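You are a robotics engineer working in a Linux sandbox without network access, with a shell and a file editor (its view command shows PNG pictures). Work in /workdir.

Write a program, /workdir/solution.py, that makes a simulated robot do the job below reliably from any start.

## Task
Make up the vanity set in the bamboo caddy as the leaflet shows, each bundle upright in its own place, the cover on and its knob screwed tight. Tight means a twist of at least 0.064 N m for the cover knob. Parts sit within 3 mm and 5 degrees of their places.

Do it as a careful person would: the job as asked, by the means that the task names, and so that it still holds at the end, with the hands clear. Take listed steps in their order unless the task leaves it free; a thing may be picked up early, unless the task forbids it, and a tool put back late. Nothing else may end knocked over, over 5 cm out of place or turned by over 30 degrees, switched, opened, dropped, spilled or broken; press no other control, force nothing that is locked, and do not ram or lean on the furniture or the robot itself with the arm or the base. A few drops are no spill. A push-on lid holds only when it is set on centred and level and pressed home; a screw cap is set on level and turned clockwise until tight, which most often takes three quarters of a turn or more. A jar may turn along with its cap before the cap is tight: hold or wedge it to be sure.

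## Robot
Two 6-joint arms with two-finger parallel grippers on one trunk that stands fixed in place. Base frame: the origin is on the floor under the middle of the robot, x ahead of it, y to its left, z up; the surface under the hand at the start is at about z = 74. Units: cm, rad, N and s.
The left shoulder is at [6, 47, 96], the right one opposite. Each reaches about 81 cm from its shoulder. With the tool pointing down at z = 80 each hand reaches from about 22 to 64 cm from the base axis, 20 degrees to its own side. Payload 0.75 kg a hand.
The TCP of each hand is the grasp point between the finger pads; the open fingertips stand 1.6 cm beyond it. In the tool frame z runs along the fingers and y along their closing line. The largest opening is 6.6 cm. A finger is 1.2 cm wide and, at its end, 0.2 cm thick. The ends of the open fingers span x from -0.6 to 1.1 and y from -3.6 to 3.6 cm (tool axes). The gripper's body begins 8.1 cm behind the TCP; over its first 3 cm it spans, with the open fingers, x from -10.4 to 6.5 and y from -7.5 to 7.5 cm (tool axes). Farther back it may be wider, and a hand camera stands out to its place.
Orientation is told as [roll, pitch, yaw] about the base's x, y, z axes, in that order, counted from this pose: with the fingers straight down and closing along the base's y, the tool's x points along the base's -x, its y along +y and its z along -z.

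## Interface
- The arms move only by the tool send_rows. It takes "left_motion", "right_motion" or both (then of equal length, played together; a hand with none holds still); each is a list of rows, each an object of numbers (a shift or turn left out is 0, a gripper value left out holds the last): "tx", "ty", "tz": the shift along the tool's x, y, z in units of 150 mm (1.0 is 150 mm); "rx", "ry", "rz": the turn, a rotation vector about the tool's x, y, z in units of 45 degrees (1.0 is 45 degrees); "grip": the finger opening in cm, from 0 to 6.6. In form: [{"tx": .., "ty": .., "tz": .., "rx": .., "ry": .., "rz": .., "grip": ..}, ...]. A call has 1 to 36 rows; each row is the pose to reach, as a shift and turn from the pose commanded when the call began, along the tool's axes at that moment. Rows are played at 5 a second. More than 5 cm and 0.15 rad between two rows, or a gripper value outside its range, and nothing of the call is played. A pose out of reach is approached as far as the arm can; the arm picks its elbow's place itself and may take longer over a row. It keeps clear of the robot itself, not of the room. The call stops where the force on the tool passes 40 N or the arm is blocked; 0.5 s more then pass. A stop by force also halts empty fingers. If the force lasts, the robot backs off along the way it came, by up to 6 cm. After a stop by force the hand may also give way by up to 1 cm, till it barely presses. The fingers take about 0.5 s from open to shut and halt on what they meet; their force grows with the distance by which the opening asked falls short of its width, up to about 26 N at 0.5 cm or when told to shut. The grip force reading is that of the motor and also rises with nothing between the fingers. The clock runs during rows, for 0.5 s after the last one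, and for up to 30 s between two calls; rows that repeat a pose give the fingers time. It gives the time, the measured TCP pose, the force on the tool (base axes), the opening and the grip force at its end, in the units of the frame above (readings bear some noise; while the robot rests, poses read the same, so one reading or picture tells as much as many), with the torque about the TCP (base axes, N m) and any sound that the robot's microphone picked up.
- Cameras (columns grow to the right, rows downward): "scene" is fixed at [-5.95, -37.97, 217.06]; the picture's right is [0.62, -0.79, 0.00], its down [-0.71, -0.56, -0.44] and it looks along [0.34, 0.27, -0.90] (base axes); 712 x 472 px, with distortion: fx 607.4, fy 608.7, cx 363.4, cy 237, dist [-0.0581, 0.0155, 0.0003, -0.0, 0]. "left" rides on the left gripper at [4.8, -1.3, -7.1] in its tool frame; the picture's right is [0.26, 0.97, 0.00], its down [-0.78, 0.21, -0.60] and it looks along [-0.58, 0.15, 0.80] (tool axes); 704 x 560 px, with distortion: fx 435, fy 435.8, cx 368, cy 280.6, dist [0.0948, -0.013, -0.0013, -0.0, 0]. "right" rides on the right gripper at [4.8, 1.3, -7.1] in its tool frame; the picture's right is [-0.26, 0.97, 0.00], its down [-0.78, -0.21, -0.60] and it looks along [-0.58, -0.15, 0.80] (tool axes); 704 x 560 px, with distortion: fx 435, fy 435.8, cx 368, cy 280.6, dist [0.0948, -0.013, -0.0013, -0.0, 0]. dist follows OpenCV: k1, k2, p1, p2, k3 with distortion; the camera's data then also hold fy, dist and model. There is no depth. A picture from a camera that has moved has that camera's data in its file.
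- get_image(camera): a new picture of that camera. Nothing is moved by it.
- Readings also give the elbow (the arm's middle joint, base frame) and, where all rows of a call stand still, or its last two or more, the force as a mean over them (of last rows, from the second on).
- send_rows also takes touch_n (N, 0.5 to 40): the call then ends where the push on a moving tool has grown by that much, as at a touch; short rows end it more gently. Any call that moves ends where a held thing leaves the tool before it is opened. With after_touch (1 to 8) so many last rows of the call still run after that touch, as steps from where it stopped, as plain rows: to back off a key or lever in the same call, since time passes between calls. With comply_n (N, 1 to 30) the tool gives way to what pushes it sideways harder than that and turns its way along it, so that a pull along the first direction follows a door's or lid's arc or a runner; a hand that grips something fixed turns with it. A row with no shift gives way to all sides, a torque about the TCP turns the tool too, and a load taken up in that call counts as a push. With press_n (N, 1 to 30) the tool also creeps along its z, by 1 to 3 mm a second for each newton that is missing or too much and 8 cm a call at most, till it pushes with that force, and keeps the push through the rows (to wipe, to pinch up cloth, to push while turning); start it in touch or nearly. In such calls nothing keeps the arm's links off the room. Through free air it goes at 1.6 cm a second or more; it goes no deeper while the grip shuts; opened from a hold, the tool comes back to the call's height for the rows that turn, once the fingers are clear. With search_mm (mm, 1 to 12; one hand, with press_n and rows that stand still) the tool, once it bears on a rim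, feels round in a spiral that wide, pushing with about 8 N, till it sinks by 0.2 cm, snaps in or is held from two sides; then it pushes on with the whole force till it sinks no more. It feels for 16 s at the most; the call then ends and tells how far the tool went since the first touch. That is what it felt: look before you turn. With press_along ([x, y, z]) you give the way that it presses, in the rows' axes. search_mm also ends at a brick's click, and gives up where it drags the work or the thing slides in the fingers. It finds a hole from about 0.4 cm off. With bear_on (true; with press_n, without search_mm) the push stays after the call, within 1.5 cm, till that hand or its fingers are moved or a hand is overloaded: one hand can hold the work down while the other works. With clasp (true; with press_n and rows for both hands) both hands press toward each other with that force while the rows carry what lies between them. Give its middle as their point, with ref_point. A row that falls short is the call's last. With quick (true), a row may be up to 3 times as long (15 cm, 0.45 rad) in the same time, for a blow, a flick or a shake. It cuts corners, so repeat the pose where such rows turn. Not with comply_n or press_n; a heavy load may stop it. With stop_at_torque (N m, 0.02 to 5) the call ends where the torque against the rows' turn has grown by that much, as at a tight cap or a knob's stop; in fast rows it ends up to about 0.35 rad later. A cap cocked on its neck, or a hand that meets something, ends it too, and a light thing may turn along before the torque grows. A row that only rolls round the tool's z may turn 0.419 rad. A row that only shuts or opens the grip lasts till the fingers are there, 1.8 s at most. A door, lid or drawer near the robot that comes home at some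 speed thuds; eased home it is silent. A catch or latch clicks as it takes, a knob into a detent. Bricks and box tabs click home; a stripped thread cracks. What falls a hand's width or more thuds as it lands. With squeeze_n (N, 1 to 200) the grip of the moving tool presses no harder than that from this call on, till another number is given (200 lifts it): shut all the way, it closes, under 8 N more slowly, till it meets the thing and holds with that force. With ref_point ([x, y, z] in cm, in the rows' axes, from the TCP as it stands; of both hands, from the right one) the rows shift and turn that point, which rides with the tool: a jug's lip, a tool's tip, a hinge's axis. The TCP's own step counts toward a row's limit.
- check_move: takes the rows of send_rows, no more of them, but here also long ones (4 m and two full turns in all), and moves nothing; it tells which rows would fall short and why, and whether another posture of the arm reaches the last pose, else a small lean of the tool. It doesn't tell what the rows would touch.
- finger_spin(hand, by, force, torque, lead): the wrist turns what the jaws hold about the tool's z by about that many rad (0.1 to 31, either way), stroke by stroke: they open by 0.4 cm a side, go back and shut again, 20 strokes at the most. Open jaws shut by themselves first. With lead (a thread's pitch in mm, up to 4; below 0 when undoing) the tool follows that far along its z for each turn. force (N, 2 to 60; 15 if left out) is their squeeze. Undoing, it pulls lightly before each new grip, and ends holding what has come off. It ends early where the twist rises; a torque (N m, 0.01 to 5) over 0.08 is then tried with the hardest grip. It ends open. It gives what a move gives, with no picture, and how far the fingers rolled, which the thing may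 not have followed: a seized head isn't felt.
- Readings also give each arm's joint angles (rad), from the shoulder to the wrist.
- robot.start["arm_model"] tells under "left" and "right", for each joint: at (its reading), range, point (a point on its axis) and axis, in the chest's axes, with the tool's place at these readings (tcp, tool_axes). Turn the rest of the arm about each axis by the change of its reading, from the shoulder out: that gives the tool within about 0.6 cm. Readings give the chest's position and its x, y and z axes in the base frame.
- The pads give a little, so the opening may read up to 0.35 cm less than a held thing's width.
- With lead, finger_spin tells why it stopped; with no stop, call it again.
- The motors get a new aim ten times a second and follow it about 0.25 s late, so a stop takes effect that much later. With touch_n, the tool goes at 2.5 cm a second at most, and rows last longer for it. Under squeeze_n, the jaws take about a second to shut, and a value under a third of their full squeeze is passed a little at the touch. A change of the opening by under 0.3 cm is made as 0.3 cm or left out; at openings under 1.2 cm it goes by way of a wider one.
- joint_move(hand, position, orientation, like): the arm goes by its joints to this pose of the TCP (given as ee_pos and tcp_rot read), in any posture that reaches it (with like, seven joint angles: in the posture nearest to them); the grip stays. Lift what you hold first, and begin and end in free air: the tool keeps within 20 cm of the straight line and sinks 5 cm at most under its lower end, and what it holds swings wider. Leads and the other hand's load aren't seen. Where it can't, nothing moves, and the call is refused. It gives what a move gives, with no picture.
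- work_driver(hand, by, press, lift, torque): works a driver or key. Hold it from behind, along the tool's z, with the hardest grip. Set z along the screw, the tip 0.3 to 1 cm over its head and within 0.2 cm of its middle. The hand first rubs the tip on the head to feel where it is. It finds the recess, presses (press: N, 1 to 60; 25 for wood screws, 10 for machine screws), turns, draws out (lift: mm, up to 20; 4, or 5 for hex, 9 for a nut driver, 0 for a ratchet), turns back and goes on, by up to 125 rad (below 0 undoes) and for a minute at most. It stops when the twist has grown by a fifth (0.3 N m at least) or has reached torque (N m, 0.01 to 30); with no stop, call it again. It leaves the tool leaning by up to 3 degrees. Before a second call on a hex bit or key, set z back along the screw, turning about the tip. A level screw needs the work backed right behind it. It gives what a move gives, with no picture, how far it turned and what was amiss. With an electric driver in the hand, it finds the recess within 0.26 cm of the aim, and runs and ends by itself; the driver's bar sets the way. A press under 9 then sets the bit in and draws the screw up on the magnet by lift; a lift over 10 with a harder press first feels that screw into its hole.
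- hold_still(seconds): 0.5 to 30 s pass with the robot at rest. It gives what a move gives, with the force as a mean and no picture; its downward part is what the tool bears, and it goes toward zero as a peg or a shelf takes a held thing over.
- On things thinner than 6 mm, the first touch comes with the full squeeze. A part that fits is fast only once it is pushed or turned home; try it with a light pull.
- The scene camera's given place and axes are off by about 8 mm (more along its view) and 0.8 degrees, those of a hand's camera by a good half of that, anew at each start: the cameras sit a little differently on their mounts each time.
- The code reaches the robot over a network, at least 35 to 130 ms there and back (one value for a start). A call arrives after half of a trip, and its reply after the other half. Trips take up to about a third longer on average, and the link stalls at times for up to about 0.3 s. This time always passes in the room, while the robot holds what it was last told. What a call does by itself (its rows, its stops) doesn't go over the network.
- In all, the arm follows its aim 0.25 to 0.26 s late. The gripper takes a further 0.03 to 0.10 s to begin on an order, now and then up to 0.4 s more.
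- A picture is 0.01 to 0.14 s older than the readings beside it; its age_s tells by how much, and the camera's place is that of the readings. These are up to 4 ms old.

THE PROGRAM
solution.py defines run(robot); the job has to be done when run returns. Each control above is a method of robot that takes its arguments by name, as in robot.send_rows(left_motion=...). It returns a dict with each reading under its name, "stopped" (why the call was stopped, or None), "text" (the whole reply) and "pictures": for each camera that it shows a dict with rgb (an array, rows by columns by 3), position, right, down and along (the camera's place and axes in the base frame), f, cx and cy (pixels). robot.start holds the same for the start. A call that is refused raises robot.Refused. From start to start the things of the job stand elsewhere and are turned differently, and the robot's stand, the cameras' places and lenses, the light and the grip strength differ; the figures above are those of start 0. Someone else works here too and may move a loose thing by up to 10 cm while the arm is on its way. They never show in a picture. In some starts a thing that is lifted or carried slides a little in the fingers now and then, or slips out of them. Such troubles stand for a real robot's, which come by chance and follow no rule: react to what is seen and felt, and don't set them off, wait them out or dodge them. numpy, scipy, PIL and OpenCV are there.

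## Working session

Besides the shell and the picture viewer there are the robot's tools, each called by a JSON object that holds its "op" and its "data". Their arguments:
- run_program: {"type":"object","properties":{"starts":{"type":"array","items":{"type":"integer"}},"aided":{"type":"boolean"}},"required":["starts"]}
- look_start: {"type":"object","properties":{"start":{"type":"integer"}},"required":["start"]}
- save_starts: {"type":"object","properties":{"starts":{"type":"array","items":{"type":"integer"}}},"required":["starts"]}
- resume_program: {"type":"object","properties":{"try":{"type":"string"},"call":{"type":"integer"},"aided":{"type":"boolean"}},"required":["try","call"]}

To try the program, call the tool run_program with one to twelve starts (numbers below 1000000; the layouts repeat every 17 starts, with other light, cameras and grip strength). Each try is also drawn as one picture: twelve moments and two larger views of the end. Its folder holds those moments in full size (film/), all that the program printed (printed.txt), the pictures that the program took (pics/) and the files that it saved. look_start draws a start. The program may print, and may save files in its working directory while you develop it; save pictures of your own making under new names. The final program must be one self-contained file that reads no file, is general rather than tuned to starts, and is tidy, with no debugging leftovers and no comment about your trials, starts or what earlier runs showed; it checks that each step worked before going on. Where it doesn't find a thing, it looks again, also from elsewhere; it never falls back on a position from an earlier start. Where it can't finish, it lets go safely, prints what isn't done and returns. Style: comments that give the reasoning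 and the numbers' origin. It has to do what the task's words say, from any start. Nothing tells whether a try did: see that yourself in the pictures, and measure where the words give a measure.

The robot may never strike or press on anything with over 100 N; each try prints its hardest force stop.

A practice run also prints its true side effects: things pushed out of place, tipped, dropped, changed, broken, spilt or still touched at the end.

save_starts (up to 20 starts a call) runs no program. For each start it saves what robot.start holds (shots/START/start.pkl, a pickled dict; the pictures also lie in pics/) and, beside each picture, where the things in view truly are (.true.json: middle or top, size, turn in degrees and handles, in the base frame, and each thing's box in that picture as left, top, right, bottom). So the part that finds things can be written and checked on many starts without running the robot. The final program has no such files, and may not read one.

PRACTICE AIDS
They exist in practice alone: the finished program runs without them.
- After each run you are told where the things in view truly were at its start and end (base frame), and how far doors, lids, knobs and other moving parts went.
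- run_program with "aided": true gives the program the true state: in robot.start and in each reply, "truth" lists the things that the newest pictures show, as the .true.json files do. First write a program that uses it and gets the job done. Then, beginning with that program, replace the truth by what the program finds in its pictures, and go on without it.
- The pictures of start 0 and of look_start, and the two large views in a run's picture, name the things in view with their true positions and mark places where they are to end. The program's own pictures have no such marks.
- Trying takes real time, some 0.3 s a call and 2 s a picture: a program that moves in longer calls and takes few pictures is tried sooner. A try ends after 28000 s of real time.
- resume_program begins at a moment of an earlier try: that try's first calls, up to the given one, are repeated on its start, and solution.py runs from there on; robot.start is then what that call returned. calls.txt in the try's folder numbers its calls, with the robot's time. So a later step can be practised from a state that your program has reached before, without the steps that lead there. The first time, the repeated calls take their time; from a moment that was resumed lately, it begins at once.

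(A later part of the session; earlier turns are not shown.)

View /tmp/s.png

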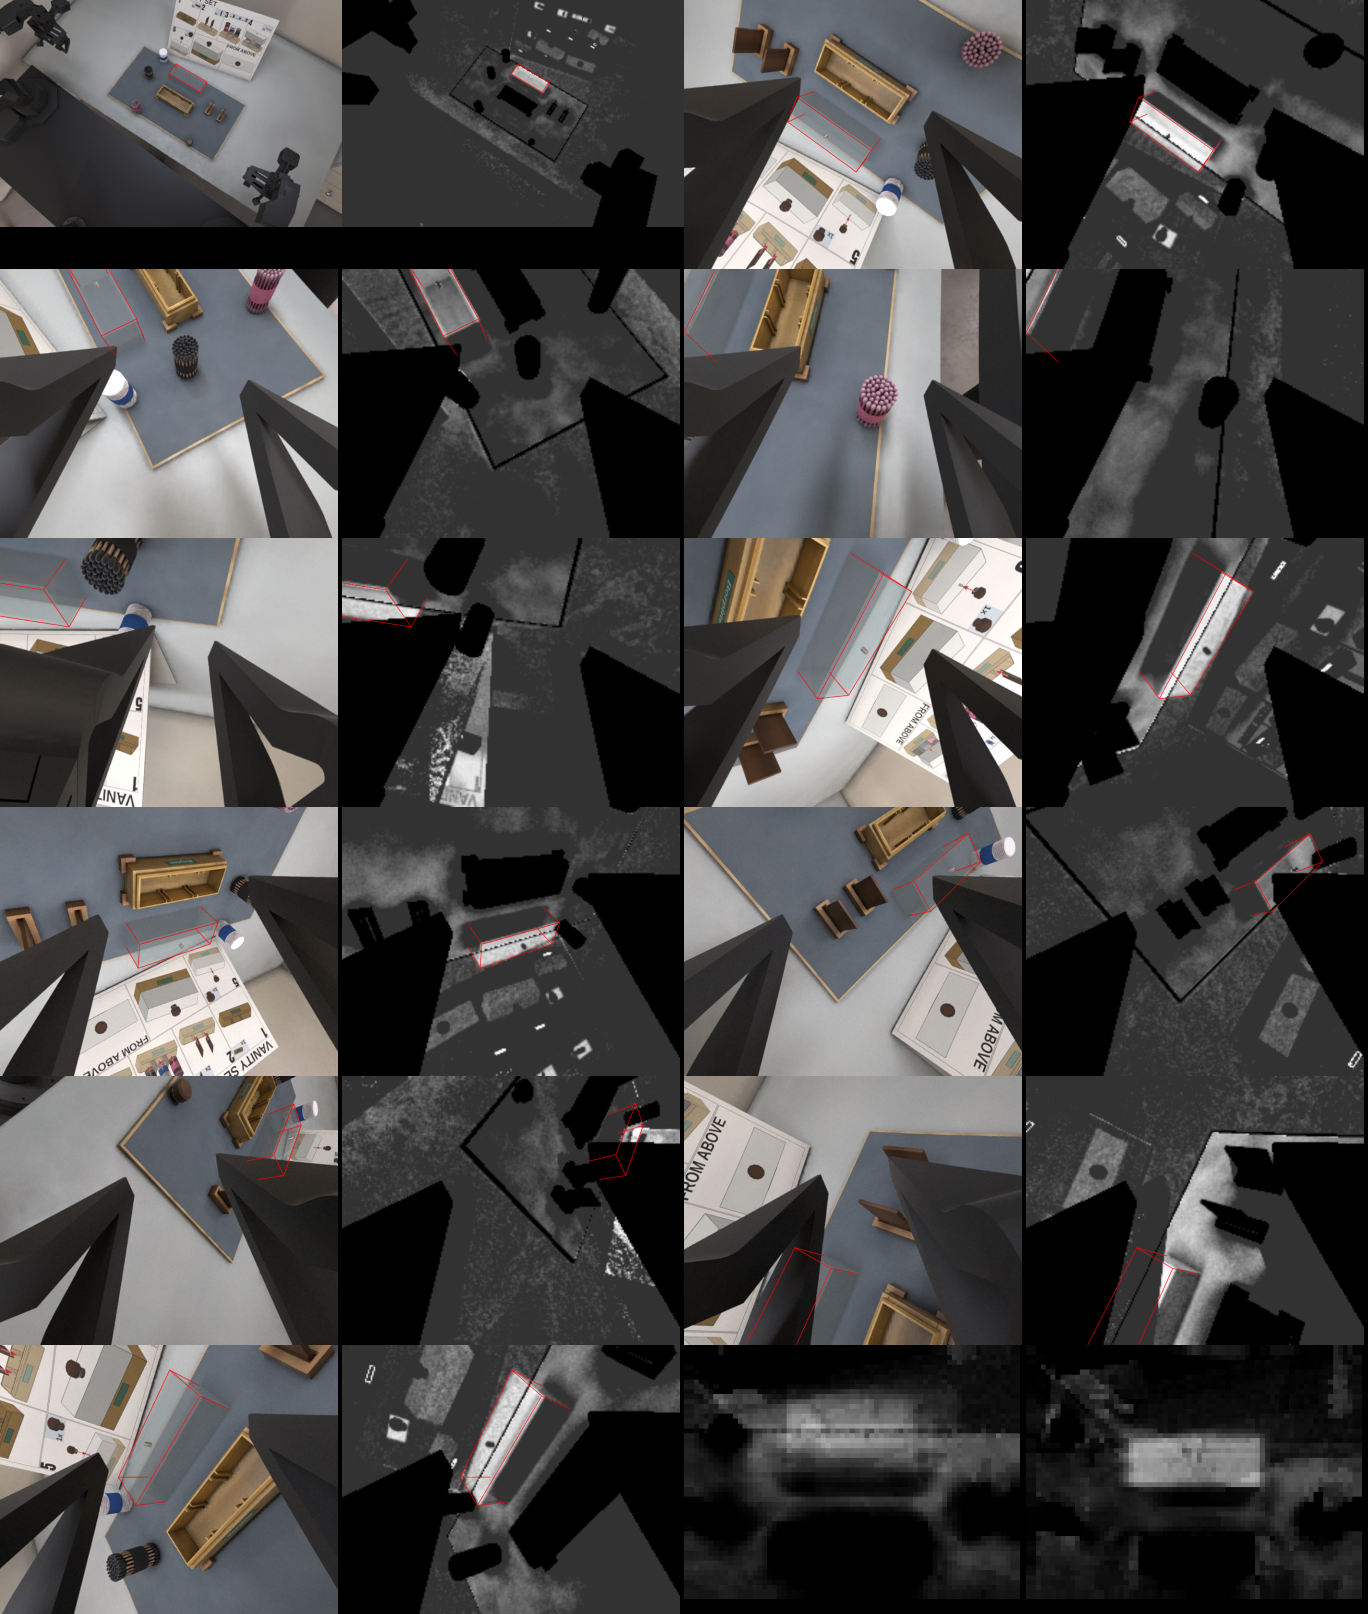

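```bash
cd /workdir && ls dev src 2>/dev/null | head -150 && wc -l src/* dev/src/* 2>/dev/null
```

```text
dev:
aid.py
armdata.pkl
b.py
bak
base0.py
board.pkl
build.py
cmp.py
cov.py
crops.py
e1.py
e10.py
e11.py
e2.py
e3.py
e4.py
e5.py
e6.py
e7.py
e8.py
e9.py
ed.py
f2.sh
fake.py
fin.py
fingers.pkl
fingers2.pkl
fit_arm.py
fit_board.py
fit_fingers.py
fit_things.py
force.py
force2.py
geo0.py
hooks.py
k8.py
kin0.py
lagfit.py
lg.sh
lib.py
lint.py
models.py
mont.py
plan_test.py
pp.py
pull.py
redo.py
reg_cover.py
reg_cover2.py
rel.py
rp.py
sh.py
show_board.py
slide.py
slot.py
slot2.py
sup.py
t10.py
t11.py
t12.py
t13.py
t8.py
t9.py
tight.py
tl.sh
trace.py
walk.py
wat.py

src:
10_geometry.py
20_shapes.py
25_things.py
30_vision.py
35_search.py
40_arm.py
45_motion.py
50_room.py
55_cell.py
60_survey.py
62_seek.py
70_plan.py
80_skills.py
90_job.py
   127 src/10_geometry.py
   125 src/20_shapes.py
   128 src/25_things.py
   272 src/30_vision.py
   172 src/35_search.py
   167 src/40_arm.py
   154 src/45_motion.py
    94 src/50_room.py
   242 src/55_cell.py
    96 src/60_survey.py
   183 src/62_seek.py
   217 src/70_plan.py
   374 src/80_skills.py
   139 src/90_job.py
  2490 total
```

```bash
cd /workdir && cat src/10_geometry.py src/20_shapes.py src/25_things.py
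```

```text
"""Makes up the vanity set: two dividers, three bundles, the cover and its knob.

The arms' readings are off by more than the parts' clearances, so all is measured
against the board that carries the caddy. Each hand picture of the board refines
that arm's calibration, and each part is found by fitting its edges to pictures.
The next step always follows from where the parts were last seen, so a part that
is moved, slips or jams is simply found and taken again. Units: cm, rad, N.
"""

from collections import namedtuple
from contextlib import suppress
from copy import copy
from functools import lru_cache
from itertools import product

import cv2
import numpy as np
from scipy.spatial import ConvexHull
from scipy.spatial.transform import Rotation


class Trouble(Exception):
    """A step did not go as planned; the job goes on from what is then seen."""


class Jam(Trouble):
    """A held part did not go in; it is lifted and tried again."""


# ---------------------------------------------------------------------------
# Poses. A pose is a 4x4 matrix; a twist is (shift in cm, rotation vector).
# ---------------------------------------------------------------------------

X, Y, Z = range(3)
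UP = np.array([0.0, 0.0, 1.0])


def unit(v):
    v = np.asarray(v, float)
    return v / np.maximum(np.linalg.norm(v, axis=-1, keepdims=True), 1e-12)


def length(v):
    return np.linalg.norm(v, axis=-1)


def turn(vector):
    vector = np.array(vector, float)
    return cv2.Rodrigues(vector)[0] if vector.ndim == 1 else Rotation.from_rotvec(vector).as_matrix()


def turn_of(matrix):
    return Rotation.from_matrix(matrix).as_rotvec()


def swing(start, end):
    """The smallest rotation that takes one direction to another."""
    start, end = unit(start), unit(end)
    return turn(unit(np.cross(start, end)) * np.arccos(np.clip(start @ end, -1, 1)))


def pose(position=(0, 0, 0), axes=np.eye(3)):
    position, axes = np.asarray(position, float), np.asarray(axes, float)
    result = np.zeros(np.broadcast_shapes(position.shape[:-1], axes.shape[:-2]) + (4, 4))
    result[..., :3, :3], result[..., :3, 3], result[..., 3, 3] = axes, position, 1
    return result


def hinge(axis, angle, position=(0, 0, 0)):
    """The pose at a position that is turned about x, y or z; many angles give many poses."""
    angle = np.asarray(angle, float)
    a, b = (axis + 1) % 3, (axis + 2) % 3
    axes = np.zeros(angle.shape + (3, 3))
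    axes[..., axis, axis] = 1
    axes[..., a, a] = axes[..., b, b] = np.cos(angle)
    axes[..., b, a], axes[..., a, b] = np.sin(angle), -np.sin(angle)
    return pose(position, axes)


def inverse(a):
    back = np.swapaxes(a[..., :3, :3], -1, -2)
    return pose(-(back @ a[..., :3, 3:])[..., 0], back)


def carry(a, points):
    """Points given in the frame a, in the frame around it; many poses give many sets."""
    shift = a[:3, 3] if a.ndim == 2 else a[..., None, :3, 3]
    return np.asarray(points) @ np.swapaxes(a[..., :3, :3], -1, -2) + shift


def nudge(a, twist):
    """The pose a, shifted and turned along its own axes."""
    return a @ pose(twist[..., :3], turn(twist[..., 3:]))


def twist_between(a, b):
    """The twist for which nudge(a, twist) is b."""
    step = inverse(a) @ b
    return np.concatenate([step[..., :3, 3], turn_of(step[..., :3, :3])], -1)


def adjoint(a):
    """The matrix that takes a twist along the axes of a to the frame around it."""
    axes = a[..., :3, :3]
    result = np.zeros(a.shape[:-2] + (6, 6))
    result[..., :3, :3] = result[..., 3:, 3:] = axes
    result[..., :3, 3:] = np.cross(a[..., :3, 3:], axes, axis=-2)
    return result


def shifted(a, shift):
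    """The pose a, shifted along the axes around it."""
    return pose(a[..., :3, 3] + shift, a[..., :3, :3])


def raised(a, height):
    return shifted(a, height * UP)


def between(a, b, shares):
    """Poses on the straight way from a to b."""
    return nudge(a, np.outer(shares, twist_between(a, b)))


def spread_of(*deviations):
    """A covariance from standard deviations."""
    return np.diag(np.hstack(deviations) ** 2)


# ---------------------------------------------------------------------------
# Shapes: unions of convex solids, which a ray caster can trace.
# ---------------------------------------------------------------------------

# Colours of upward faces in a hand camera's picture. Only their ratios are
# used, so exposure and colour cast drop out.
COLOURS = {
    "table": (143, 145, 142), "mat": (74, 80, 85), "beech": (150, 128, 95),
    "bamboo": (140, 108, 62), "label": (55, 110, 88), "block": (105, 80, 57),
    "walnut": (77, 56, 44), "pink": (185, 98, 128), "pink tips": (135, 95, 108),
    "pink sticks": (115, 63, 78), "black": (42, 42, 43), "sticks": (103, 87, 70),
    "white": (228, 226, 232), "blue": (58, 98, 172), "steel": (185, 185, 185),
    "robot": (34, 32, 31), "paper": (200, 198, 192), "clear": (135, 145, 147),
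}
MATERIAL = {name: number for number, name in enumerate(COLOURS)}
PALETTE = np.array(list(COLOURS.values()), float)


class Solid:
    """The convex hull of some points."""

    def __init__(self, points, material, traced=True):
        self.points = np.array(points, float)
        self.material = MATERIAL[material]
        hull = ConvexHull(self.points)
        _, first, face = np.unique(hull.equations.round(5), axis=0,
                                   return_index=True, return_inverse=True)
        self.normals = hull.equations[first, :3].astype(np.float32)
        self.offsets = -hull.equations[first, 3].astype(np.float32)
        self.middle = (self.points.min(0) + self.points.max(0)) / 2
        self.radius = np.linalg.norm(self.points - self.middle, axis=1).max()
        self.edges = []
        for i, others in enumerate(hull.neighbors if traced else ()):
            for k, j in enumerate(others):
                if i < j and face[i] != face[j]:
                    a, b = np.delete(hull.simplices[i], k)
                    self.edges.append((a, b, hull.equations[i, :3], hull.equations[j, :3]))


def box(xs, ys, zs, material, traced=True):
    return Solid([(x, y, z) for x in xs for y in ys for z in zs], material, traced)


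def lathe(profile, material, sides=24):
    """A convex turned solid from (radius, height) pairs."""
    angles = np.arange(sides) * 2 * np.pi / sides
    return Solid([(r * np.cos(a), r * np.sin(a), z) for r, z in profile for a in angles], material)


class Shape:
    """Solids in one frame, with points strewn along their edges. Unless creased, only its outline shows."""

    def __init__(self, solids, spacing=0.2, creased=True, roughness=0.0):
        self.solids, self.creased, self.roughness = solids, creased, roughness
        self.corners = np.vstack([s.points for s in solids])
        rows, base = [], 0
        for solid in solids:
            for a, b, n1, n2 in solid.edges:
                span = length(solid.points[a] - solid.points[b])
                # Long edges get their points more thinly, or they would outvote the rest.
                count = max(1, int(round(min(span, 3 * np.sqrt(span)) / spacing)))
                rows += [(base + a, base + b, (i + 0.5) / count, *n1, *n2, solid.material)
                         for i in range(count)]
            base += len(solid.points)
        rows = np.array(rows).reshape(-1, 10)
        rows = rows[np.random.default_rng(0).permutation(len(rows))]
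        self.ends, self.share = rows[:, :2].astype(int), rows[:, 2:3]
        start, end = self.corners[self.ends[:, 0]], self.corners[self.ends[:, 1]]
        self.points = start + (end - start) * self.share
        self.tangents = unit(end - start)
        self.faces = rows[:, 3:9].reshape(-1, 2, 3)
        self.sharp = self.faces.prod(1).sum(1) < 0.9  # the others only stand for a round face
        self.materials = rows[:, 9].astype(int)


def trace(things, eye, rays):
    """Follow unit rays from the eye through [(shape, pose)].

    Gives, for each ray, the distance, material and normal of the first opaque
    face, the number and summed light of the clear walls before it, and the index of the thing hit.
    """
    count = len(rays)
    depth = np.full(count, 1e4)
    material = np.full(count, MATERIAL["table"])
    normal = np.tile(UP, (count, 1))
    owner = np.full(count, -1)
    clear = []
    for index, (shape, place) in enumerate(things):
        origin = (eye - place[:3, 3]) @ place[:3, :3]
        local = (rays @ place[:3, :3]).astype(np.float32)
        for solid in shape.solids:
            offset = solid.middle - origin
            near = np.flatnonzero(local @ offset > np.sqrt(max(offset @ offset - solid.radius ** 2, 0))
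                                  if offset @ offset > solid.radius ** 2 else np.ones(count))
            if not len(near):
                continue
            slope = local[near] @ solid.normals.T
            slope[np.abs(slope) < 1e-7] = 1e-7
            cut = (solid.offsets - solid.normals @ origin.astype(np.float32)) / slope
            entries = np.where(slope < 0, cut, -1e9)
            enter = entries.max(1)
            hit = (enter < np.where(slope > 0, cut, 1e9).min(1)) & (enter > 0)
            if solid.material == MATERIAL["clear"]:
                rise = solid.normals[entries[hit].argmax(1)] @ place[2, :3]
                clear.append((near[hit], enter[hit], 0.74 + 0.26 * rise))
                continue
            hit &= enter < depth[near]
            which = near[hit]
            depth[which], material[which], owner[which] = enter[hit], solid.material, index
            normal[which] = solid.normals[entries[hit].argmax(1)] @ place[:3, :3].T
    layers = np.zeros((count, 2))
    for which, enter, light in clear:
        layers[which] += np.c_[np.ones(len(which)), light] * (enter < depth[which])[:, None]
    return depth, material, normal, layers, owner


def shade(material, normal, layers):
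    """The colour that a traced ray should show: light comes from above."""
    light = np.where(material == MATERIAL["robot"], 1.0, 0.62 + 0.38 * normal[:, 2])
    colour = PALETTE[material] * light[:, None]
    walls, glow = layers[:, :1], layers[:, 1:]
    through = 0.73 ** walls
    return colour * through + PALETTE[MATERIAL["clear"]] * glow / np.maximum(walls, 1) * (1 - through)


# ---------------------------------------------------------------------------
# The kit and the hand. Sizes are measured in the hand cameras' pictures.
#
# All places are given in the caddy's frame: the origin is on the mat under the
# caddy's middle, x runs along the caddy to the robot's right, y away from it.
# ---------------------------------------------------------------------------

TABLE_TOP = -0.9
MAT_HEIGHT = 74 - TABLE_TOP  # in the base frame
LEAFLET_HALF, LEAFLET_LEAN = np.array([21.0, 14.85, 0.1]), np.radians(60)  # an A3 card on a stand
BOARD_MIDDLE, BOARD_HALF = np.array([0.0, 1.0]), np.array([28.0, 15.0])
CADDY_FLOOR, CADDY_SHOULDER, CADDY_RIM = 0.6, 3.15, 3.98
SLOTS = (-2.5, 2.5)
THREAD, PITCH = 0.6, 0.1  # how far the knob sinks as it is screwed on, in all and in one turn
HOLDERS = ((15.0, 5.0), (21.0, 5.0))
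HOLDER_FLOOR, HOLDER_RIM = 0.3, 1.49
HOLDER_PLACES = [pose((x, y, HOLDER_FLOOR + 3.3)) for x, y in HOLDERS]
SIDES = (-1, 1)


def caddy_solids():
    """The caddy with its label, the lip for the cover and the ribs beside the slots."""
    solids = [box((-7.4, 7.4), (-2.2, 2.2), (0, CADDY_FLOOR), "bamboo"),
              box((-2.5, 2.5), (-2.92, -2.9), (1.24, 2.66), "label")]
    lip = [(7.4, 2.2, CADDY_SHOULDER), (7.75, 2.54, CADDY_SHOULDER), (7.75, 2.54, 3.76),
           (7.58, 2.38, CADDY_RIM), (7.4, 2.2, CADDY_RIM)]
    flare = [(0.24, 3.6), (0.55, 3.6), (0.41, CADDY_RIM), (0.57, CADDY_RIM)]
    for a in SIDES:
        solids += [box((-8.1, 8.1), (a * 2.2, a * 2.9), (0, CADDY_SHOULDER), "bamboo"),
                   box((a * 7.4, a * 8.1), (-2.2, 2.2), (0, CADDY_SHOULDER), "bamboo"),
                   Solid([(b * x, a * y, z) for b in SIDES for x, y, z in lip], "bamboo"),
                   Solid([(a * x, b * y, z) for b in SIDES for x, y, z in lip], "bamboo")]
        rib = (a * 1.8, a * 2.2)
        for b, x in product(SIDES, SLOTS):
            solids += [box((x + b * 0.24, x + b * 0.55), rib, (CADDY_FLOOR, 3.6), "bamboo"),
                       Solid([(x + b * u, y, z) for y in rib for u, z in flare], "bamboo")]
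    return solids


def board_solids():
    """The board with its mat, the two holders and the blocks around the caddy's corners."""
    solids = [box((-28, 28), (-14, 16), (TABLE_TOP, -0.19), "beech"),
              box((-27.6, 27.6), (-13.6, 15.6), (-0.2, 0), "mat")]
    for a, (x, y) in product(SIDES, HOLDERS):
        solids += [box((x + a * 0.4, x + a * 1.1), (y - 2.8, y + 2.8), (0, HOLDER_RIM), "block"),
                   box((x - 0.4, x + 0.4), (y + a * 2.37, y + a * 2.8), (0, HOLDER_RIM), "block")]
    for a, b in product(SIDES, SIDES):
        solids += [box((a * 8.18, a * 8.76), (b * 1.58, b * 3.56), (0, 0.93), "block"),
                   box((a * 6.77, a * 8.18), (b * 2.98, b * 3.56), (0, 0.93), "block")]
    return solids


CADDY, BOARD = Shape(caddy_solids()), Shape(board_solids() + caddy_solids())
TABLE = Shape([box((-150, 150), (-150, 150), (-5, TABLE_TOP), "table", traced=False)])
LIMB = Shape([box((-4, 4), (-4, 4), (-4, 34), "robot", traced=False)])
LEAFLET = Shape([box(*np.outer(LEAFLET_HALF, SIDES), "paper")], 0.15)


def swab_shape(band, sticks, tips):
    solids = [lathe([(1.79, -1.34), (1.79, 1.34)], band)]
    for a in SIDES:
        solids += [lathe([(1.77, a * 1.34), (1.77, a * 2.5)], sticks),
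                   lathe([(1.79, a * 2.5), (1.79, a * 3.4), (1.65, a * 3.68)], tips)]
    return Shape(solids, roughness=0.09)


def pad_shape():
    return Shape([lathe([(1.87, -1.23), (1.87, 1.23)], "blue")]
                 + [lathe([(1.86, a * 1.23), (1.86, a * 3.42)], "white") for a in SIDES])


def knob_shape(z=0.0):
    return Shape([lathe([(0.9, z - 1.3), (0.9, z - 0.76)], "walnut", 16),
                  lathe([(0.6, z - 0.76), (0.6, z - 0.5)], "walnut", 16),
                  lathe([(0.6, z - 0.5), (1.38, z - 0.16), (1.38, z + 0.94), (1.09, z + 1.27)], "walnut")], 0.12)


STUD_WIDTH = 0.58
STUD = lathe([(STUD_WIDTH / 2, 2.9), (STUD_WIDTH / 2, 3.9)], "steel", 12)
STUD.edges = []  # it mirrors light and dark, so it is sought as a patch


def cover_shape():
    """Thin sheets just inside the rounded edges. The lower rim drowns in its own shadow."""
    sheets = [box((-8.05, 8.05), (-2.85, 2.85), (2.85, 2.87), "clear")]
    for a in SIDES:
        sheets += [box((-8.05, 8.05), (a * 2.84, a * 2.85), (-2.7, 2.85), "clear"),
                   box((a * 8.04, a * 8.05), (-2.84, 2.84), (-2.7, 2.85), "clear")]
    # Each edge is traced once: the top's outline, and the corners of the long walls.
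    sheets[0].edges = [e for e in sheets[0].edges if sheets[0].points[list(e[:2]), 2].min() > 2.86]
    for wall in sheets[1::2]:
        wall.edges = [e for e in wall.edges
                      if np.ptp(wall.points[list(e[:2]), 2]) and abs(wall.points[e[0], 1]) > 2.845]
    for wall in sheets[2::2]:
        wall.edges = []
    return Shape(sheets + [STUD])


def finger_corners(side, gap, back, grown=0.0):
    """A finger's cross-sections at its tip and back (cm) behind it; it tapers evenly."""
    tip = np.array([(0.875, 0), (-0.175, 0), (0.875, 0.03), (-0.175, 0.03)])
    taper = np.array([(0.1, 0.094), (-0.346, 0.094), (0.182, 0.486), (-0.34, 0.486)])
    outward = grown * np.array([(1, -1), (-1, -1), (1, 1), (-1, 1)])
    return np.array([(x, side * (gap / 2 + y), 1.6 - depth + grown)
                     for depth in (0, back) for x, y in tip + depth * taper + outward])


def finger_shape(gap):
    """The last 3.6 cm of the fingers, whose outlines tell where the camera sits."""
    fingers = [Solid(finger_corners(side, gap, 3.6), "robot") for side in SIDES]
    for finger in fingers:
        finger.edges = [edge for edge in finger.edges if min(edge[:2]) < 4]  # they go on at the back
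    return Shape(fingers, 0.1)


@lru_cache(maxsize=8)
def hand_shape(gap):
    """The hand as something that hides things, a little larger than it is."""
    solids = [box((-3.5, 3.2), (-7, 7), (-13, -8.1), "robot", traced=False),
              box((-10.4, -3), (-2.5, 2.5), (-14, -8.1), "robot", traced=False),
              box((-3.2, 3.2), (-3.2, 3.2), (-23, -13), "robot", traced=False)]
    for side in SIDES:
        solids += [Solid(finger_corners(side, gap, 7.2, 0.06), "robot", traced=False),
                   box((-2.9, 1.9), (side * (gap / 2 + 0.5), side * (gap / 2 + 4.4)), (-8.1, -4.5),
                       "robot", traced=False)]
    return Shape(solids)
```

```bash
cd /workdir && cat src/30_vision.py src/35_search.py
```

```text
# ---------------------------------------------------------------------------
# Fitting a shape's edges to a picture.
# ---------------------------------------------------------------------------

def sample(image, where):
    """Bilinear lookup at an array of (column, row) places."""
    flat = np.ascontiguousarray(where, np.float32).reshape(-1, 2)
    padded = np.zeros((-(-len(flat) // 1024) * 1024, 2), np.float32)  # remap limits a side's length
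    padded[:len(flat)] = flat
    values = cv2.remap(image, padded.reshape(-1, 1024, 2), None, cv2.INTER_LINEAR,
                       borderMode=cv2.BORDER_REPLICATE)
    return values.reshape(len(padded), -1)[:len(flat)].reshape(*where.shape[:-1], -1)


class Picture:
    """A camera's picture with its lens."""

    def __init__(self, data):
        self.rgb = data["rgb"]
        self.size = np.array(self.rgb.shape[1::-1])
        self.focal = np.array([data["f"], data.get("fy", data["f"])])
        self.centre = np.array([data["cx"], data["cy"]])
        self.dist = np.array(data.get("dist", np.zeros(5)), float)
        axes = Rotation.from_matrix(np.array([data["right"], data["down"], data["along"]]).T)
        self.told_pose = pose(data["position"], axes.as_matrix())
        # Added before colours are divided, so that grain in dark places stays small.
        self.floor = 0.08 * float(np.median(self.rgb)) + 3
        self.smooth = cv2.GaussianBlur(np.float32(self.rgb), (0, 0), 0.7)

    def project(self, points):
        """Pixels of points given in the camera's frame."""
        xy = points[..., :2] / np.maximum(points[..., 2:], 0.1)
        x, y = xy[..., 0], xy[..., 1]
        k1, k2, p1, p2, k3 = self.dist
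        r2 = np.minimum(x * x + y * y, 2.0)
        gain = 1 + r2 * (k1 + r2 * (k2 + r2 * k3))
        bent = np.stack([x * gain + 2 * p1 * x * y + p2 * (r2 + 2 * x * x),
                         y * gain + 2 * p2 * x * y + p1 * (r2 + 2 * y * y)], -1)
        return bent * self.focal + self.centre

    def rays(self, pixels):
        """Unit rays, in the camera's frame, through pixels."""
        pixels = np.asarray(pixels, float)
        points = np.concatenate([(pixels - self.centre) / self.focal, np.ones_like(pixels[..., :1])], -1)
        for _ in range(5):
            points[..., :2] += (pixels - self.project(points)) / self.focal
        return unit(points)

    def grid(self, step):
        return np.stack(np.meshgrid(*(np.arange(0, size, step) for size in self.size)), -1)

    def inside(self, pixels, margin=4):
        return ((pixels > margin) & (pixels < self.size - 1 - margin)).all(-1)

    @lru_cache(maxsize=4)
    def reduced(self, times):
        """The picture with pixels that are so many times as wide."""
        if times <= 1:
            return self
        small = copy(self)
        small.size, small.focal = self.size // times, self.focal / times
        small.centre = (self.centre + 0.5) / times - 0.5
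        width, height = small.size * times
        small.rgb = cv2.resize(np.float32(self.rgb[:height, :width]), small.size, interpolation=cv2.INTER_AREA)
        small.smooth = cv2.GaussianBlur(small.rgb, (0, 0), 0.7)
        return small

    @lru_cache(maxsize=12)
    def steps(self, blur):
        """Gradients of log colour at this blur, scaled to the height of a step, for every blur-th pixel."""
        log = np.log(cv2.GaussianBlur(np.float32(self.rgb), (0, 0), blur) + self.floor)
        gain = np.hypot(blur, 1.0) * np.sqrt(2 * np.pi) / 8
        return [cv2.Sobel(log, cv2.CV_32F, *order, scale=gain)[::blur, ::blur].copy() for order in ((1, 0), (0, 1))]


class Edges:
    """The edge points of one thing that a camera should see, and the colour step across each."""

    def __init__(self, picture, camera, shape, place, others, blur=1.0, most=600):
        seen = inverse(camera) @ place
        eye = inverse(seen)[:3, 3]
        fronts = (np.einsum("nij,nj->ni", shape.faces, eye - shape.points) > 0).sum(1)
        facing = (fronts == 1) | ((fronts == 2) & shape.sharp)
        points = carry(seen, shape.points)
        index = np.flatnonzero((facing | (shape.materials == MATERIAL["clear"])) & (points[:, 2] > 2)
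                               & picture.inside(picture.project(points)))[:5 * most]
        points = points[index]
        distance = np.linalg.norm(points, axis=1)
        ray = unit(points)
        across = np.cross(ray, shape.tangents[index] @ seen[:3, :3].T)
        end_on = np.linalg.norm(across, axis=1) < 0.15
        across = unit(across) * (0.7 + 0.7 * blur) / picture.focal[0]
        rays = unit(np.vstack([ray, ray - across, ray + across])) @ camera[:3, :3].T
        depth, material, normal, layers, owner = trace([(shape, place)] + others, camera[:3, 3], rays)
        colour = np.log(shade(material, normal, layers) + 8).reshape(3, -1, 3)
        depth, owner, material = depth.reshape(3, -1), owner.reshape(3, -1), material.reshape(3, -1)
        hidden = (depth[0] < distance - 0.12) | ((owner > 0) & (depth < distance)).any(0)
        step = colour[2] - colour[1]
        # Behind an edge of the same material it is shadowed, by about a third.
        alike = material[1] == material[2]
        hits = (rays * depth.reshape(-1, 1)).reshape(3, -1, 3)
        apart = np.abs(((hits[2] - hits[1]) * normal.reshape(3, -1, 3)[1:]).sum(-1)).max(0) > 0.2
        shadowed = alike & apart & (owner[1:] == 0).any(0) & (material[1] != MATERIAL["robot"])
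        step -= (0.35 * shadowed * np.clip(depth[2] - depth[1], -1, 1))[:, None]
        # Shadows make brightness less telling than hue (Fisher's weighting).
        grey = step.mean(1, keepdims=True)
        weighted = (step - grey) + grey * np.where(alike, 1.0, 0.15)[:, None]
        self.filter = unit(weighted)
        self.height = (self.filter * step).sum(1)
        keep = np.flatnonzero(~hidden & ~end_on & (self.height > 0.04) & (shape.creased | ~alike | apart))
        # Points that crowd together in the picture say the same, so one of them is enough.
        cells = np.c_[picture.project(points[keep]) / 3, unit(across[keep]) * np.sign(grey[keep])].round()
        keep = keep[np.sort(np.unique(cells, axis=0, return_index=True)[1])][:most]
        self.index, self.filter, self.height = index[keep], self.filter[keep], self.height[keep]
        self.points = shape.points[self.index]
        self.pixels = picture.project(points[keep])
        along = picture.project(points[keep] + 0.01 * shape.tangents[self.index] @ seen[:3, :3].T) - self.pixels
        normals = unit(along[:, ::-1] * [1, -1])
        outward = picture.project(ray[keep] + across[keep]) - self.pixels
        self.normals = normals * np.sign((normals * outward).sum(1))[:, None]

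    def __len__(self):
        return len(self.index)

    def scores(self, picture, seen, blur):
        """How well the edges lie on the picture's steps, for each of many poses as seen from the camera."""
        pixels = picture.project(carry(seen, self.points).astype(np.float32))
        gx, gy = ((sample(g, pixels / blur) * self.filter.astype(np.float32)).sum(-1) for g in picture.steps(blur))
        nx, ny = self.normals.T
        response = np.maximum(gx * nx + gy * ny - 0.7 * np.abs(gx * ny - gy * nx), 0)
        response /= response + 0.4 * self.height
        return np.where(picture.inside(pixels, 0), response, 0.15).mean(1)

    def locate(self, picture, reach):
        """Each edge's offset along its normal, in pixels, and how clear it is (0 to 1)."""
        offsets = np.arange(-reach - 1, reach + 1.01, 0.5)
        lines = self.pixels[:, None] + self.normals[:, None] * offsets[:, None]
        aside = 1.5 * self.normals[:, None, ::-1] * [1, -1]
        profile = sum(sample(picture.smooth, lines + k * aside) for k in (-1, 0, 1)) / 3
        profile /= profile.mean(1, keepdims=True) + picture.floor
        profile = np.einsum("nkc,nc->nk", profile, self.filter)
        slope = 3.0 * (profile[:, 2:] - profile[:, :-2]) / self.height[:, None]
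        before, here, after = slope[:, :-2], slope[:, 1:-1], slope[:, 2:]
        clearness = np.where((here >= before) & (here > after), np.maximum(here, 0), 0)
        clearness /= clearness + 0.4
        offsets = offsets[2:-2]
        best = (clearness * np.exp(-0.5 * (offsets / reach) ** 2)).argmax(1)
        pick = np.arange(len(best)), best
        bend = np.minimum(before[pick] - 2 * here[pick] + after[pick], -1e-9)
        fine = np.clip(0.5 * (before[pick] - after[pick]) / bend, -1, 1)
        return offsets[best] + 0.5 * fine, clearness[pick]

    def jacobian(self, picture, seen):
        """Pixels along each normal for a unit of each part of the thing's twist."""
        now = picture.project(carry(seen, self.points))
        moved = [picture.project(carry(nudge(seen, twist), self.points)) for twist in 1e-4 * np.eye(6)]
        return np.einsum("knc,nc->nk", np.array(moved) - now, self.normals) / 1e-4


class Fit:
    """Where a thing lies in one picture.

    spread is the covariance of the twist by which it may be off the expected
    place. The result is that twist, the information that the edges gave about
    it, and the share of the edges that were found (support). Without rng there
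    is no search, and the thing is only sought within a few pixels.
    """

    def __init__(self, picture, camera, shape, place, others, spread, rng):
        self.twist, self.information, self.pull = np.zeros(6), np.zeros((6, 6)), np.zeros(6)
        self.support, self.count, self.merit = 0.0, 0, 0.0
        self.camera, self.shape, self.place, self.others = camera, shape, place, others
        self.seen = inverse(camera) @ place
        # A rough outline is sought in a picture so coarse that it looks smooth.
        self.picture = picture.reduced(round(shape.roughness * picture.focal[0] / length(self.seen[:3, 3])))
        self.spread = spread + 1e-9 * np.eye(6)
        self.stiffness = np.linalg.inv(self.spread)
        if rng is None or self.search(rng):
            self.polish()

    def edges(self, blur, most):
        return Edges(self.picture, self.camera, self.shape, nudge(self.place, self.twist), self.others, blur, most)

    def blur_for(self, edges, spread):
        jacobian = edges.jacobian(self.picture, nudge(self.seen, self.twist))
        return np.sqrt(np.einsum("ni,ij,nj->n", jacobian, spread, jacobian).mean())

    def search(self, rng):
        """Draw twists, keep the best and draw again around them, ever sharper."""
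        edges = self.edges(1.0, 150)
        if len(edges) < 8:
            return False
        spread, elite, blur = self.spread * 1.5, self.twist[None], None
        width = self.blur_for(edges, spread)
        for stage in range(12):
            if width < 1.0:
                break
            level = next((b for b in (8, 4, 2) if width > 2.0 * b), 1)
            if level != blur or stage == 1:
                blur, edges = level, self.edges(min(level, 3), 150)
                if len(edges) < 8:
                    return False
            count = int(np.clip(150 * width, 300, 3000)) if stage == 0 else 500
            twists = np.vstack([elite, elite[rng.integers(len(elite), size=count)]
                                + rng.multivariate_normal(np.zeros(6), spread, count, method="eigh")])
            score = edges.scores(self.picture, nudge(self.seen, twists), blur)
            score -= 0.003 * np.einsum("ni,ij,nj->n", twists, self.stiffness, twists)
            elite = twists[np.argsort(-score)[:12]]
            self.twist = elite[0]
            # The next draws stay wide in the directions that the picture says little about.
            jacobian = edges.jacobian(self.picture, nudge(self.seen, self.twist))
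            width *= 0.55 if stage else 0.35
            spread = np.linalg.inv(2 * self.stiffness + 5 * jacobian.T @ jacobian / len(edges) / width ** 2)
        return True

    def polish(self):
        """Least squares on the edges' offsets, with outliers weighted down."""
        for reach, scale in ((4, 2.0), (3, 1.0), (2, 0.7)):
            edges = self.edges(1.0, 500)
            if len(edges) < 8:
                return
            offset, clearness = edges.locate(self.picture, reach)
            jacobian = edges.jacobian(self.picture, nudge(self.seen, self.twist))
            # Neighbours share their errors: 60 points at most count as independent, at 0.5 px each.
            worth = min(1.0, 60 / len(edges)) / 0.5 ** 2
            change = np.zeros(6)
            for _ in range(5):
                miss = offset - jacobian @ change
                weight = worth * clearness ** 2 / (1 + (miss / scale) ** 2) ** 2
                information = jacobian.T @ (weight[:, None] * jacobian)
                pull = jacobian.T @ (weight * offset)
                change = np.linalg.solve(information + self.stiffness, pull - self.stiffness @ self.twist)
            self.information, self.pull = information, pull + information @ self.twist
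            self.twist = self.twist + change
        good = (np.abs(offset - jacobian @ change) < 1.2) & (clearness > 0.4)
        self.support, self.count, self.merit = good.mean(), len(edges), (clearness * good - 0.15).sum()

    def sight(self):
        """The thing's pose from the camera, with the information and pull about a twist from there."""
        return nudge(self.seen, self.twist), self.information, self.pull - self.information @ self.twist


class StudFit:
    """Where the cover's stud shows: a patch of its outline that differs from all around it."""

    GRAIN = 0.04  # cm a pixel in the patch

    def __init__(self, picture, camera, place, others, spread):
        self.information, self.pull, self.support = np.zeros((6, 6)), np.zeros(6), 0.0
        middle = carry(place, STUD.middle)
        distance, ray = length(middle - camera[:3, 3]), unit(middle - camera[:3, 3])
        screened = distance - trace(others, camera[:3, 3], unit(carry(place, STUD.points) - camera[:3, 3]))[0].min()
        if screened > 0.5 or ray @ camera[:3, 2] < 0.5 or not picture.inside(picture.project(ray @ camera[:3, :3]), 20):
            return
        across = (camera[:3, :3] @ swing(UP, ray @ camera[:3, :3]))[:, :2].T
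        slopes = across @ place[:3, :3] @ adjoint(pose(-STUD.middle))[:3]
        doubt = slopes @ spread @ slopes.T + 0.05 ** 2 * np.eye(2)
        reach = int((min(3.5 * np.sqrt(doubt.diagonal().max()), 4) + 1.5) / self.GRAIN)
        grid = np.stack(np.meshgrid(*[np.arange(-reach, reach + 1) * self.GRAIN] * 2), -1)
        patch = sample(picture.smooth, picture.project(carry(inverse(camera), middle + grid @ across)))
        patch = np.clip(60 * np.log(patch + picture.floor) - 90, 0, 255).astype(np.uint8)
        odd = cv2.absdiff(patch, cv2.medianBlur(patch, 45)).mean(-1, dtype=np.float32) / 60
        odd = np.minimum(cv2.morphologyEx(odd, cv2.MORPH_CLOSE, np.ones((3, 3))) / 0.12, 1)
        outline = cv2.convexHull(np.float32((carry(place, STUD.points) - middle) @ across.T / self.GRAIN + 25))
        inner = cv2.fillConvexPoly(np.zeros((51, 51), np.float32), np.int32(16 * outline), 1, shift=4)
        ring = cv2.dilate(inner, cv2.getStructuringElement(cv2.MORPH_ELLIPSE, (15, 15))) - inner
        score = cv2.filter2D(odd, -1, inner / inner.sum() - ring / ring.sum())
        best = (score - 0.012 * np.einsum("ijk,kl,ijl->ij", grid, np.linalg.inv(doubt), grid)).argmax()
        self.support, offset = score.flat[best], grid.reshape(-1, 2)[best]
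        self.information, self.pull = slopes.T @ slopes / 0.06 ** 2, slopes.T @ offset / 0.06 ** 2


# ---------------------------------------------------------------------------
# Searching pictures for what may be anywhere.
# ---------------------------------------------------------------------------

def climb(score, low, high, count, rng, later=400):
    """The best of many random rows of numbers, bettered by drawing again around the leaders."""
    low, high = np.array(low, float), np.array(high, float)
    tries, width = rng.uniform(low, high, (count, len(low))), (high - low) / count ** (1 / np.count_nonzero(high - low))
    for _ in range(7):
        scores = np.concatenate([score(part) for part in np.array_split(tries, len(tries) // 2000 + 1)])
        elite = tries[np.argsort(-scores)[:later // 12]]
        tries = np.vstack([elite, rng.choice(elite, later) + width * rng.normal(size=(later, len(low)))])
        width = width * 0.6
    return elite[0], scores.max()


def level_poses(rows, height):
    """Poses from rows of (x, y, yaw)."""
    return hinge(Z, rows[..., 2], np.stack([rows[..., 0], rows[..., 1], height + 0 * rows[..., 0]], -1))


def resting_spread(place, slide, spin=0.03, rise=0.04, tilt=0.008):
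    """The doubt about a thing that rests on something: it can slide and spin, but hardly rise or tilt."""
    axes = adjoint(pose(axes=place[:3, :3].T))
    return axes @ spread_of(slide, slide, rise, tilt, tilt, spin) @ axes.T


def outline(half_x, half_y, count=12):
    """Points around a rectangle in the xy plane."""
    marks = np.linspace(-0.9, 0.9, count)
    ring = [point for side in SIDES for mark in marks for point in ((mark, side, 0), (side, mark, 0))]
    return np.array(ring) * (half_x, half_y, 0)


def rim_contrast(picture, image, seen, half, band):
    """By how much an image is higher just inside a rectangle than just outside, all along it."""
    inner, outer = (picture.project(carry(seen, outline(half[0] + a * band, half[1] + a * band))) for a in SIDES)
    return (sample(image, inner) - sample(image, outer))[..., 0] * picture.inside(outer, 0)


def find_board(picture, screens, rng):
    """The caddy's frame in the base frame. The mat is half as bright as the table around it.

    The arms are dark too, so what their screens cover is left out.
    """
    dark = -np.log(cv2.GaussianBlur(picture.smooth.mean(-1), (0, 0), 2) + picture.floor)
    rays = picture.rays(picture.grid(4)) @ picture.told_pose[:3, :3].T
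    hidden = trace(screens, picture.told_pose[:3, 3], rays.reshape(-1, 3))[-1].reshape(rays.shape[:2]) >= 0
    dark[cv2.resize(cv2.dilate(np.uint8(hidden), np.ones((5, 5))), picture.size) > 0] = np.nan

    def score(rows):
        seen = inverse(picture.told_pose) @ level_poses(rows, MAT_HEIGHT) @ pose((*BOARD_MIDDLE, 0))
        contrasts = [rim_contrast(picture, dark, seen, BOARD_HALF, band) for band in (0.7, 2.5)]
        return np.clip(np.nan_to_num(contrasts), -0.2, 0.4).mean((0, -1))

    return level_poses(climb(score, (25, -30, -2.2), (70, 30, -0.9), 20000, rng)[0], MAT_HEIGHT)


def find_leaflet(view, rng):
    """The pose of the leaflet's sheet, which is brighter than the room and full of print; or None."""
    picture, camera = view.picture, view.camera
    light = np.log(picture.smooth.mean(-1) + picture.floor)
    paper = cv2.morphologyEx(light, cv2.MORPH_CLOSE, np.ones((5, 5)))
    lines = np.clip((paper - light - 0.05) / 0.15, 0, 1)
    reach = int(3.0 * picture.focal[0] / length(camera[:3, 3])) | 1
    busy = np.minimum(cv2.blur(lines, (reach, reach)) / 0.08, 1)
    face = np.array([(x, y, 0) for x in np.linspace(-0.9, 0.9, 10) for y in np.linspace(-0.9, 0.9, 7)]) * LEAFLET_HALF

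    def sheets(rows):
        return level_poses(rows, 0) @ hinge(X, LEAFLET_LEAN) @ pose((0, LEAFLET_HALF[1], 0))

    def score(rows):
        seen = inverse(camera) @ sheets(rows)
        pixels = picture.project(carry(seen, face))
        return (((sample(busy, pixels)[..., 0] - 0.3) * picture.inside(pixels, 0)).mean(-1)
                + rim_contrast(picture, busy, seen, LEAFLET_HALF, 2.0).mean(-1)
                + 3 * np.clip(rim_contrast(picture, paper, seen, LEAFLET_HALF, 0.5), -0.1, 0.15).mean(-1))

    place = sheets(climb(score, (-30, 17, -0.7), (30, 45, 0.7), 6000, rng)[0])
    for scale in (1, 0.4):
        fit = Fit(picture, camera, LEAFLET, place, [], scale ** 2 * resting_spread(place, 2, 0.12, 0.3, 0.01), rng)
        place = nudge(place, fit.twist)
    return place if fit.support > 0.6 else None


def level_at(points):
    """The height of the caddy's floor, the mat or the table under points."""
    inside = (np.abs(points[..., :2]) < (7.4, 2.2)).all(-1)
    return np.where((np.abs(points[..., :2] - BOARD_MIDDLE) < BOARD_HALF).all(-1), CADDY_FLOOR * inside, TABLE_TOP)


class Cues:
    """A small copy of a view: where it shows a thing's colours instead of the known scenery's."""

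    def __init__(self, view, scenery, shape):
        picture = view.picture
        self.view, self.step = view, 3 if view.arm else 2
        pixels = picture.grid(self.step)
        colour = np.log(sample(cv2.blur(picture.smooth, (self.step, self.step)), pixels) + 3)
        rays = picture.rays(pixels).reshape(-1, 3) @ view.camera[:3, :3].T
        depth, material, normal, layers, _ = trace(scenery + view.hands, view.camera[:3, 3], rays)
        expected = np.log(shade(material, normal, layers) + 3).reshape(colour.shape)
        material = material.reshape(colour.shape[:2])
        self.depth = np.float32(np.where(material == MATERIAL["robot"], 0, depth.reshape(material.shape)))
        # The mat sets the white balance. The table's and the paper's own tints are taken as they show.
        hits = (view.camera[:3, 3] + rays * depth[:, None]).reshape(colour.shape)
        near = (np.abs(hits[..., 0]) < 42) & (np.abs(hits[..., 1] - 15) < 29)
        grounds = [material == MATERIAL[name] for name in ("mat", "table", "paper")]
        for number, ground in enumerate(g for g in grounds if (g & near).sum() > 150):
            cast = np.median((colour - expected)[ground & near], 0)
            if number:
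                expected[ground] += cast
            else:
                colour = colour - cast
        rest = colour - expected
        kinds = {solid.material for solid in shape.solids}
        if MATERIAL["clear"] in kinds:
            # Clear plastic lightens the mat by about a quarter, and tints light things green by 6 %.
            lighter, greener = rest.mean(-1) / 0.25, (rest[..., 1] - rest[..., 0]) / 0.06
            pale = (material == MATERIAL["table"]) | (material == MATERIAL["paper"])
            cue = np.where(pale, greener, lighter * (material == MATERIAL["mat"])) * (hue_gap(rest) < 0.12)
            self.depth[~pale & (material != MATERIAL["mat"])] = 0
        else:
            fore = np.min([oddness(colour - np.log(PALETTE[kind] + 3), 0.09, 0.6, 0.35) for kind in kinds], 0)
            cue = (np.minimum(oddness(rest, 0.05, 0.25, 0.2), 3) - fore) / 1.5
        self.cue = np.float32(np.clip(cue, 0, 1))

    def at(self, points):
        """The cue at points in space, and whether each is in sight."""
        local = carry(np.float32(inverse(self.view.camera)), points)
        pixels = self.view.picture.project(local)
        cue, depth = sample(np.dstack([self.cue, self.depth]), pixels / self.step).T
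        seen = self.view.picture.inside(pixels, 0) & (local[:, 2] > 5) & (length(local) < depth)
        return cue * seen, seen


def hue_gap(difference):
    return length(difference - difference.mean(-1, keepdims=True))


def oddness(difference, hue, darker, lighter):
    """How far a difference of log colours lies beyond what tint, shade and light explain."""
    light = difference.mean(-1)
    return np.hypot(hue_gap(difference) / hue, np.maximum(np.maximum(-darker - light, light - lighter), 0) / 0.1)


class Hull:
    """For each cell of the space over the table, the share of views that show a thing's colours there."""

    CELL = 0.6

    def __init__(self, thing, cues, low, high):
        self.low = np.array(low, float)
        grid = np.stack(np.meshgrid(*(np.arange(a, b, self.CELL, dtype=np.float32) for a, b in zip(low, high)),
                                    indexing="ij"), -1)
        votes, voters = np.sum([c.at(grid.reshape(-1, 3)) for c in cues], 0)
        self.share = np.pad((votes / (voters + 0.7)).reshape(grid.shape[:3]), 1, "edge")
        self.share[:, :, [0, -1]] = 0
        skin = thing.skin()
        skin = skin[np.random.default_rng(0).permutation(len(skin))[:48]]
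        self.inner, self.outer = skin * (1 - 0.45 / np.maximum(thing.half, 0.6)), skin * (1 + 0.9 / thing.half)

    def at(self, points):
        """The mean share at some points."""
        index = np.clip(np.rint((points - self.low) / self.CELL + 1).astype(int), 0, np.array(self.share.shape) - 1)
        return self.share[tuple(np.moveaxis(index, -1, 0))].mean(-1)

    def score(self, places):
        """How much more the thing's colours show just inside it than just outside."""
        return self.at(carry(places, self.inner)) - self.at(carry(places, self.outer))
```

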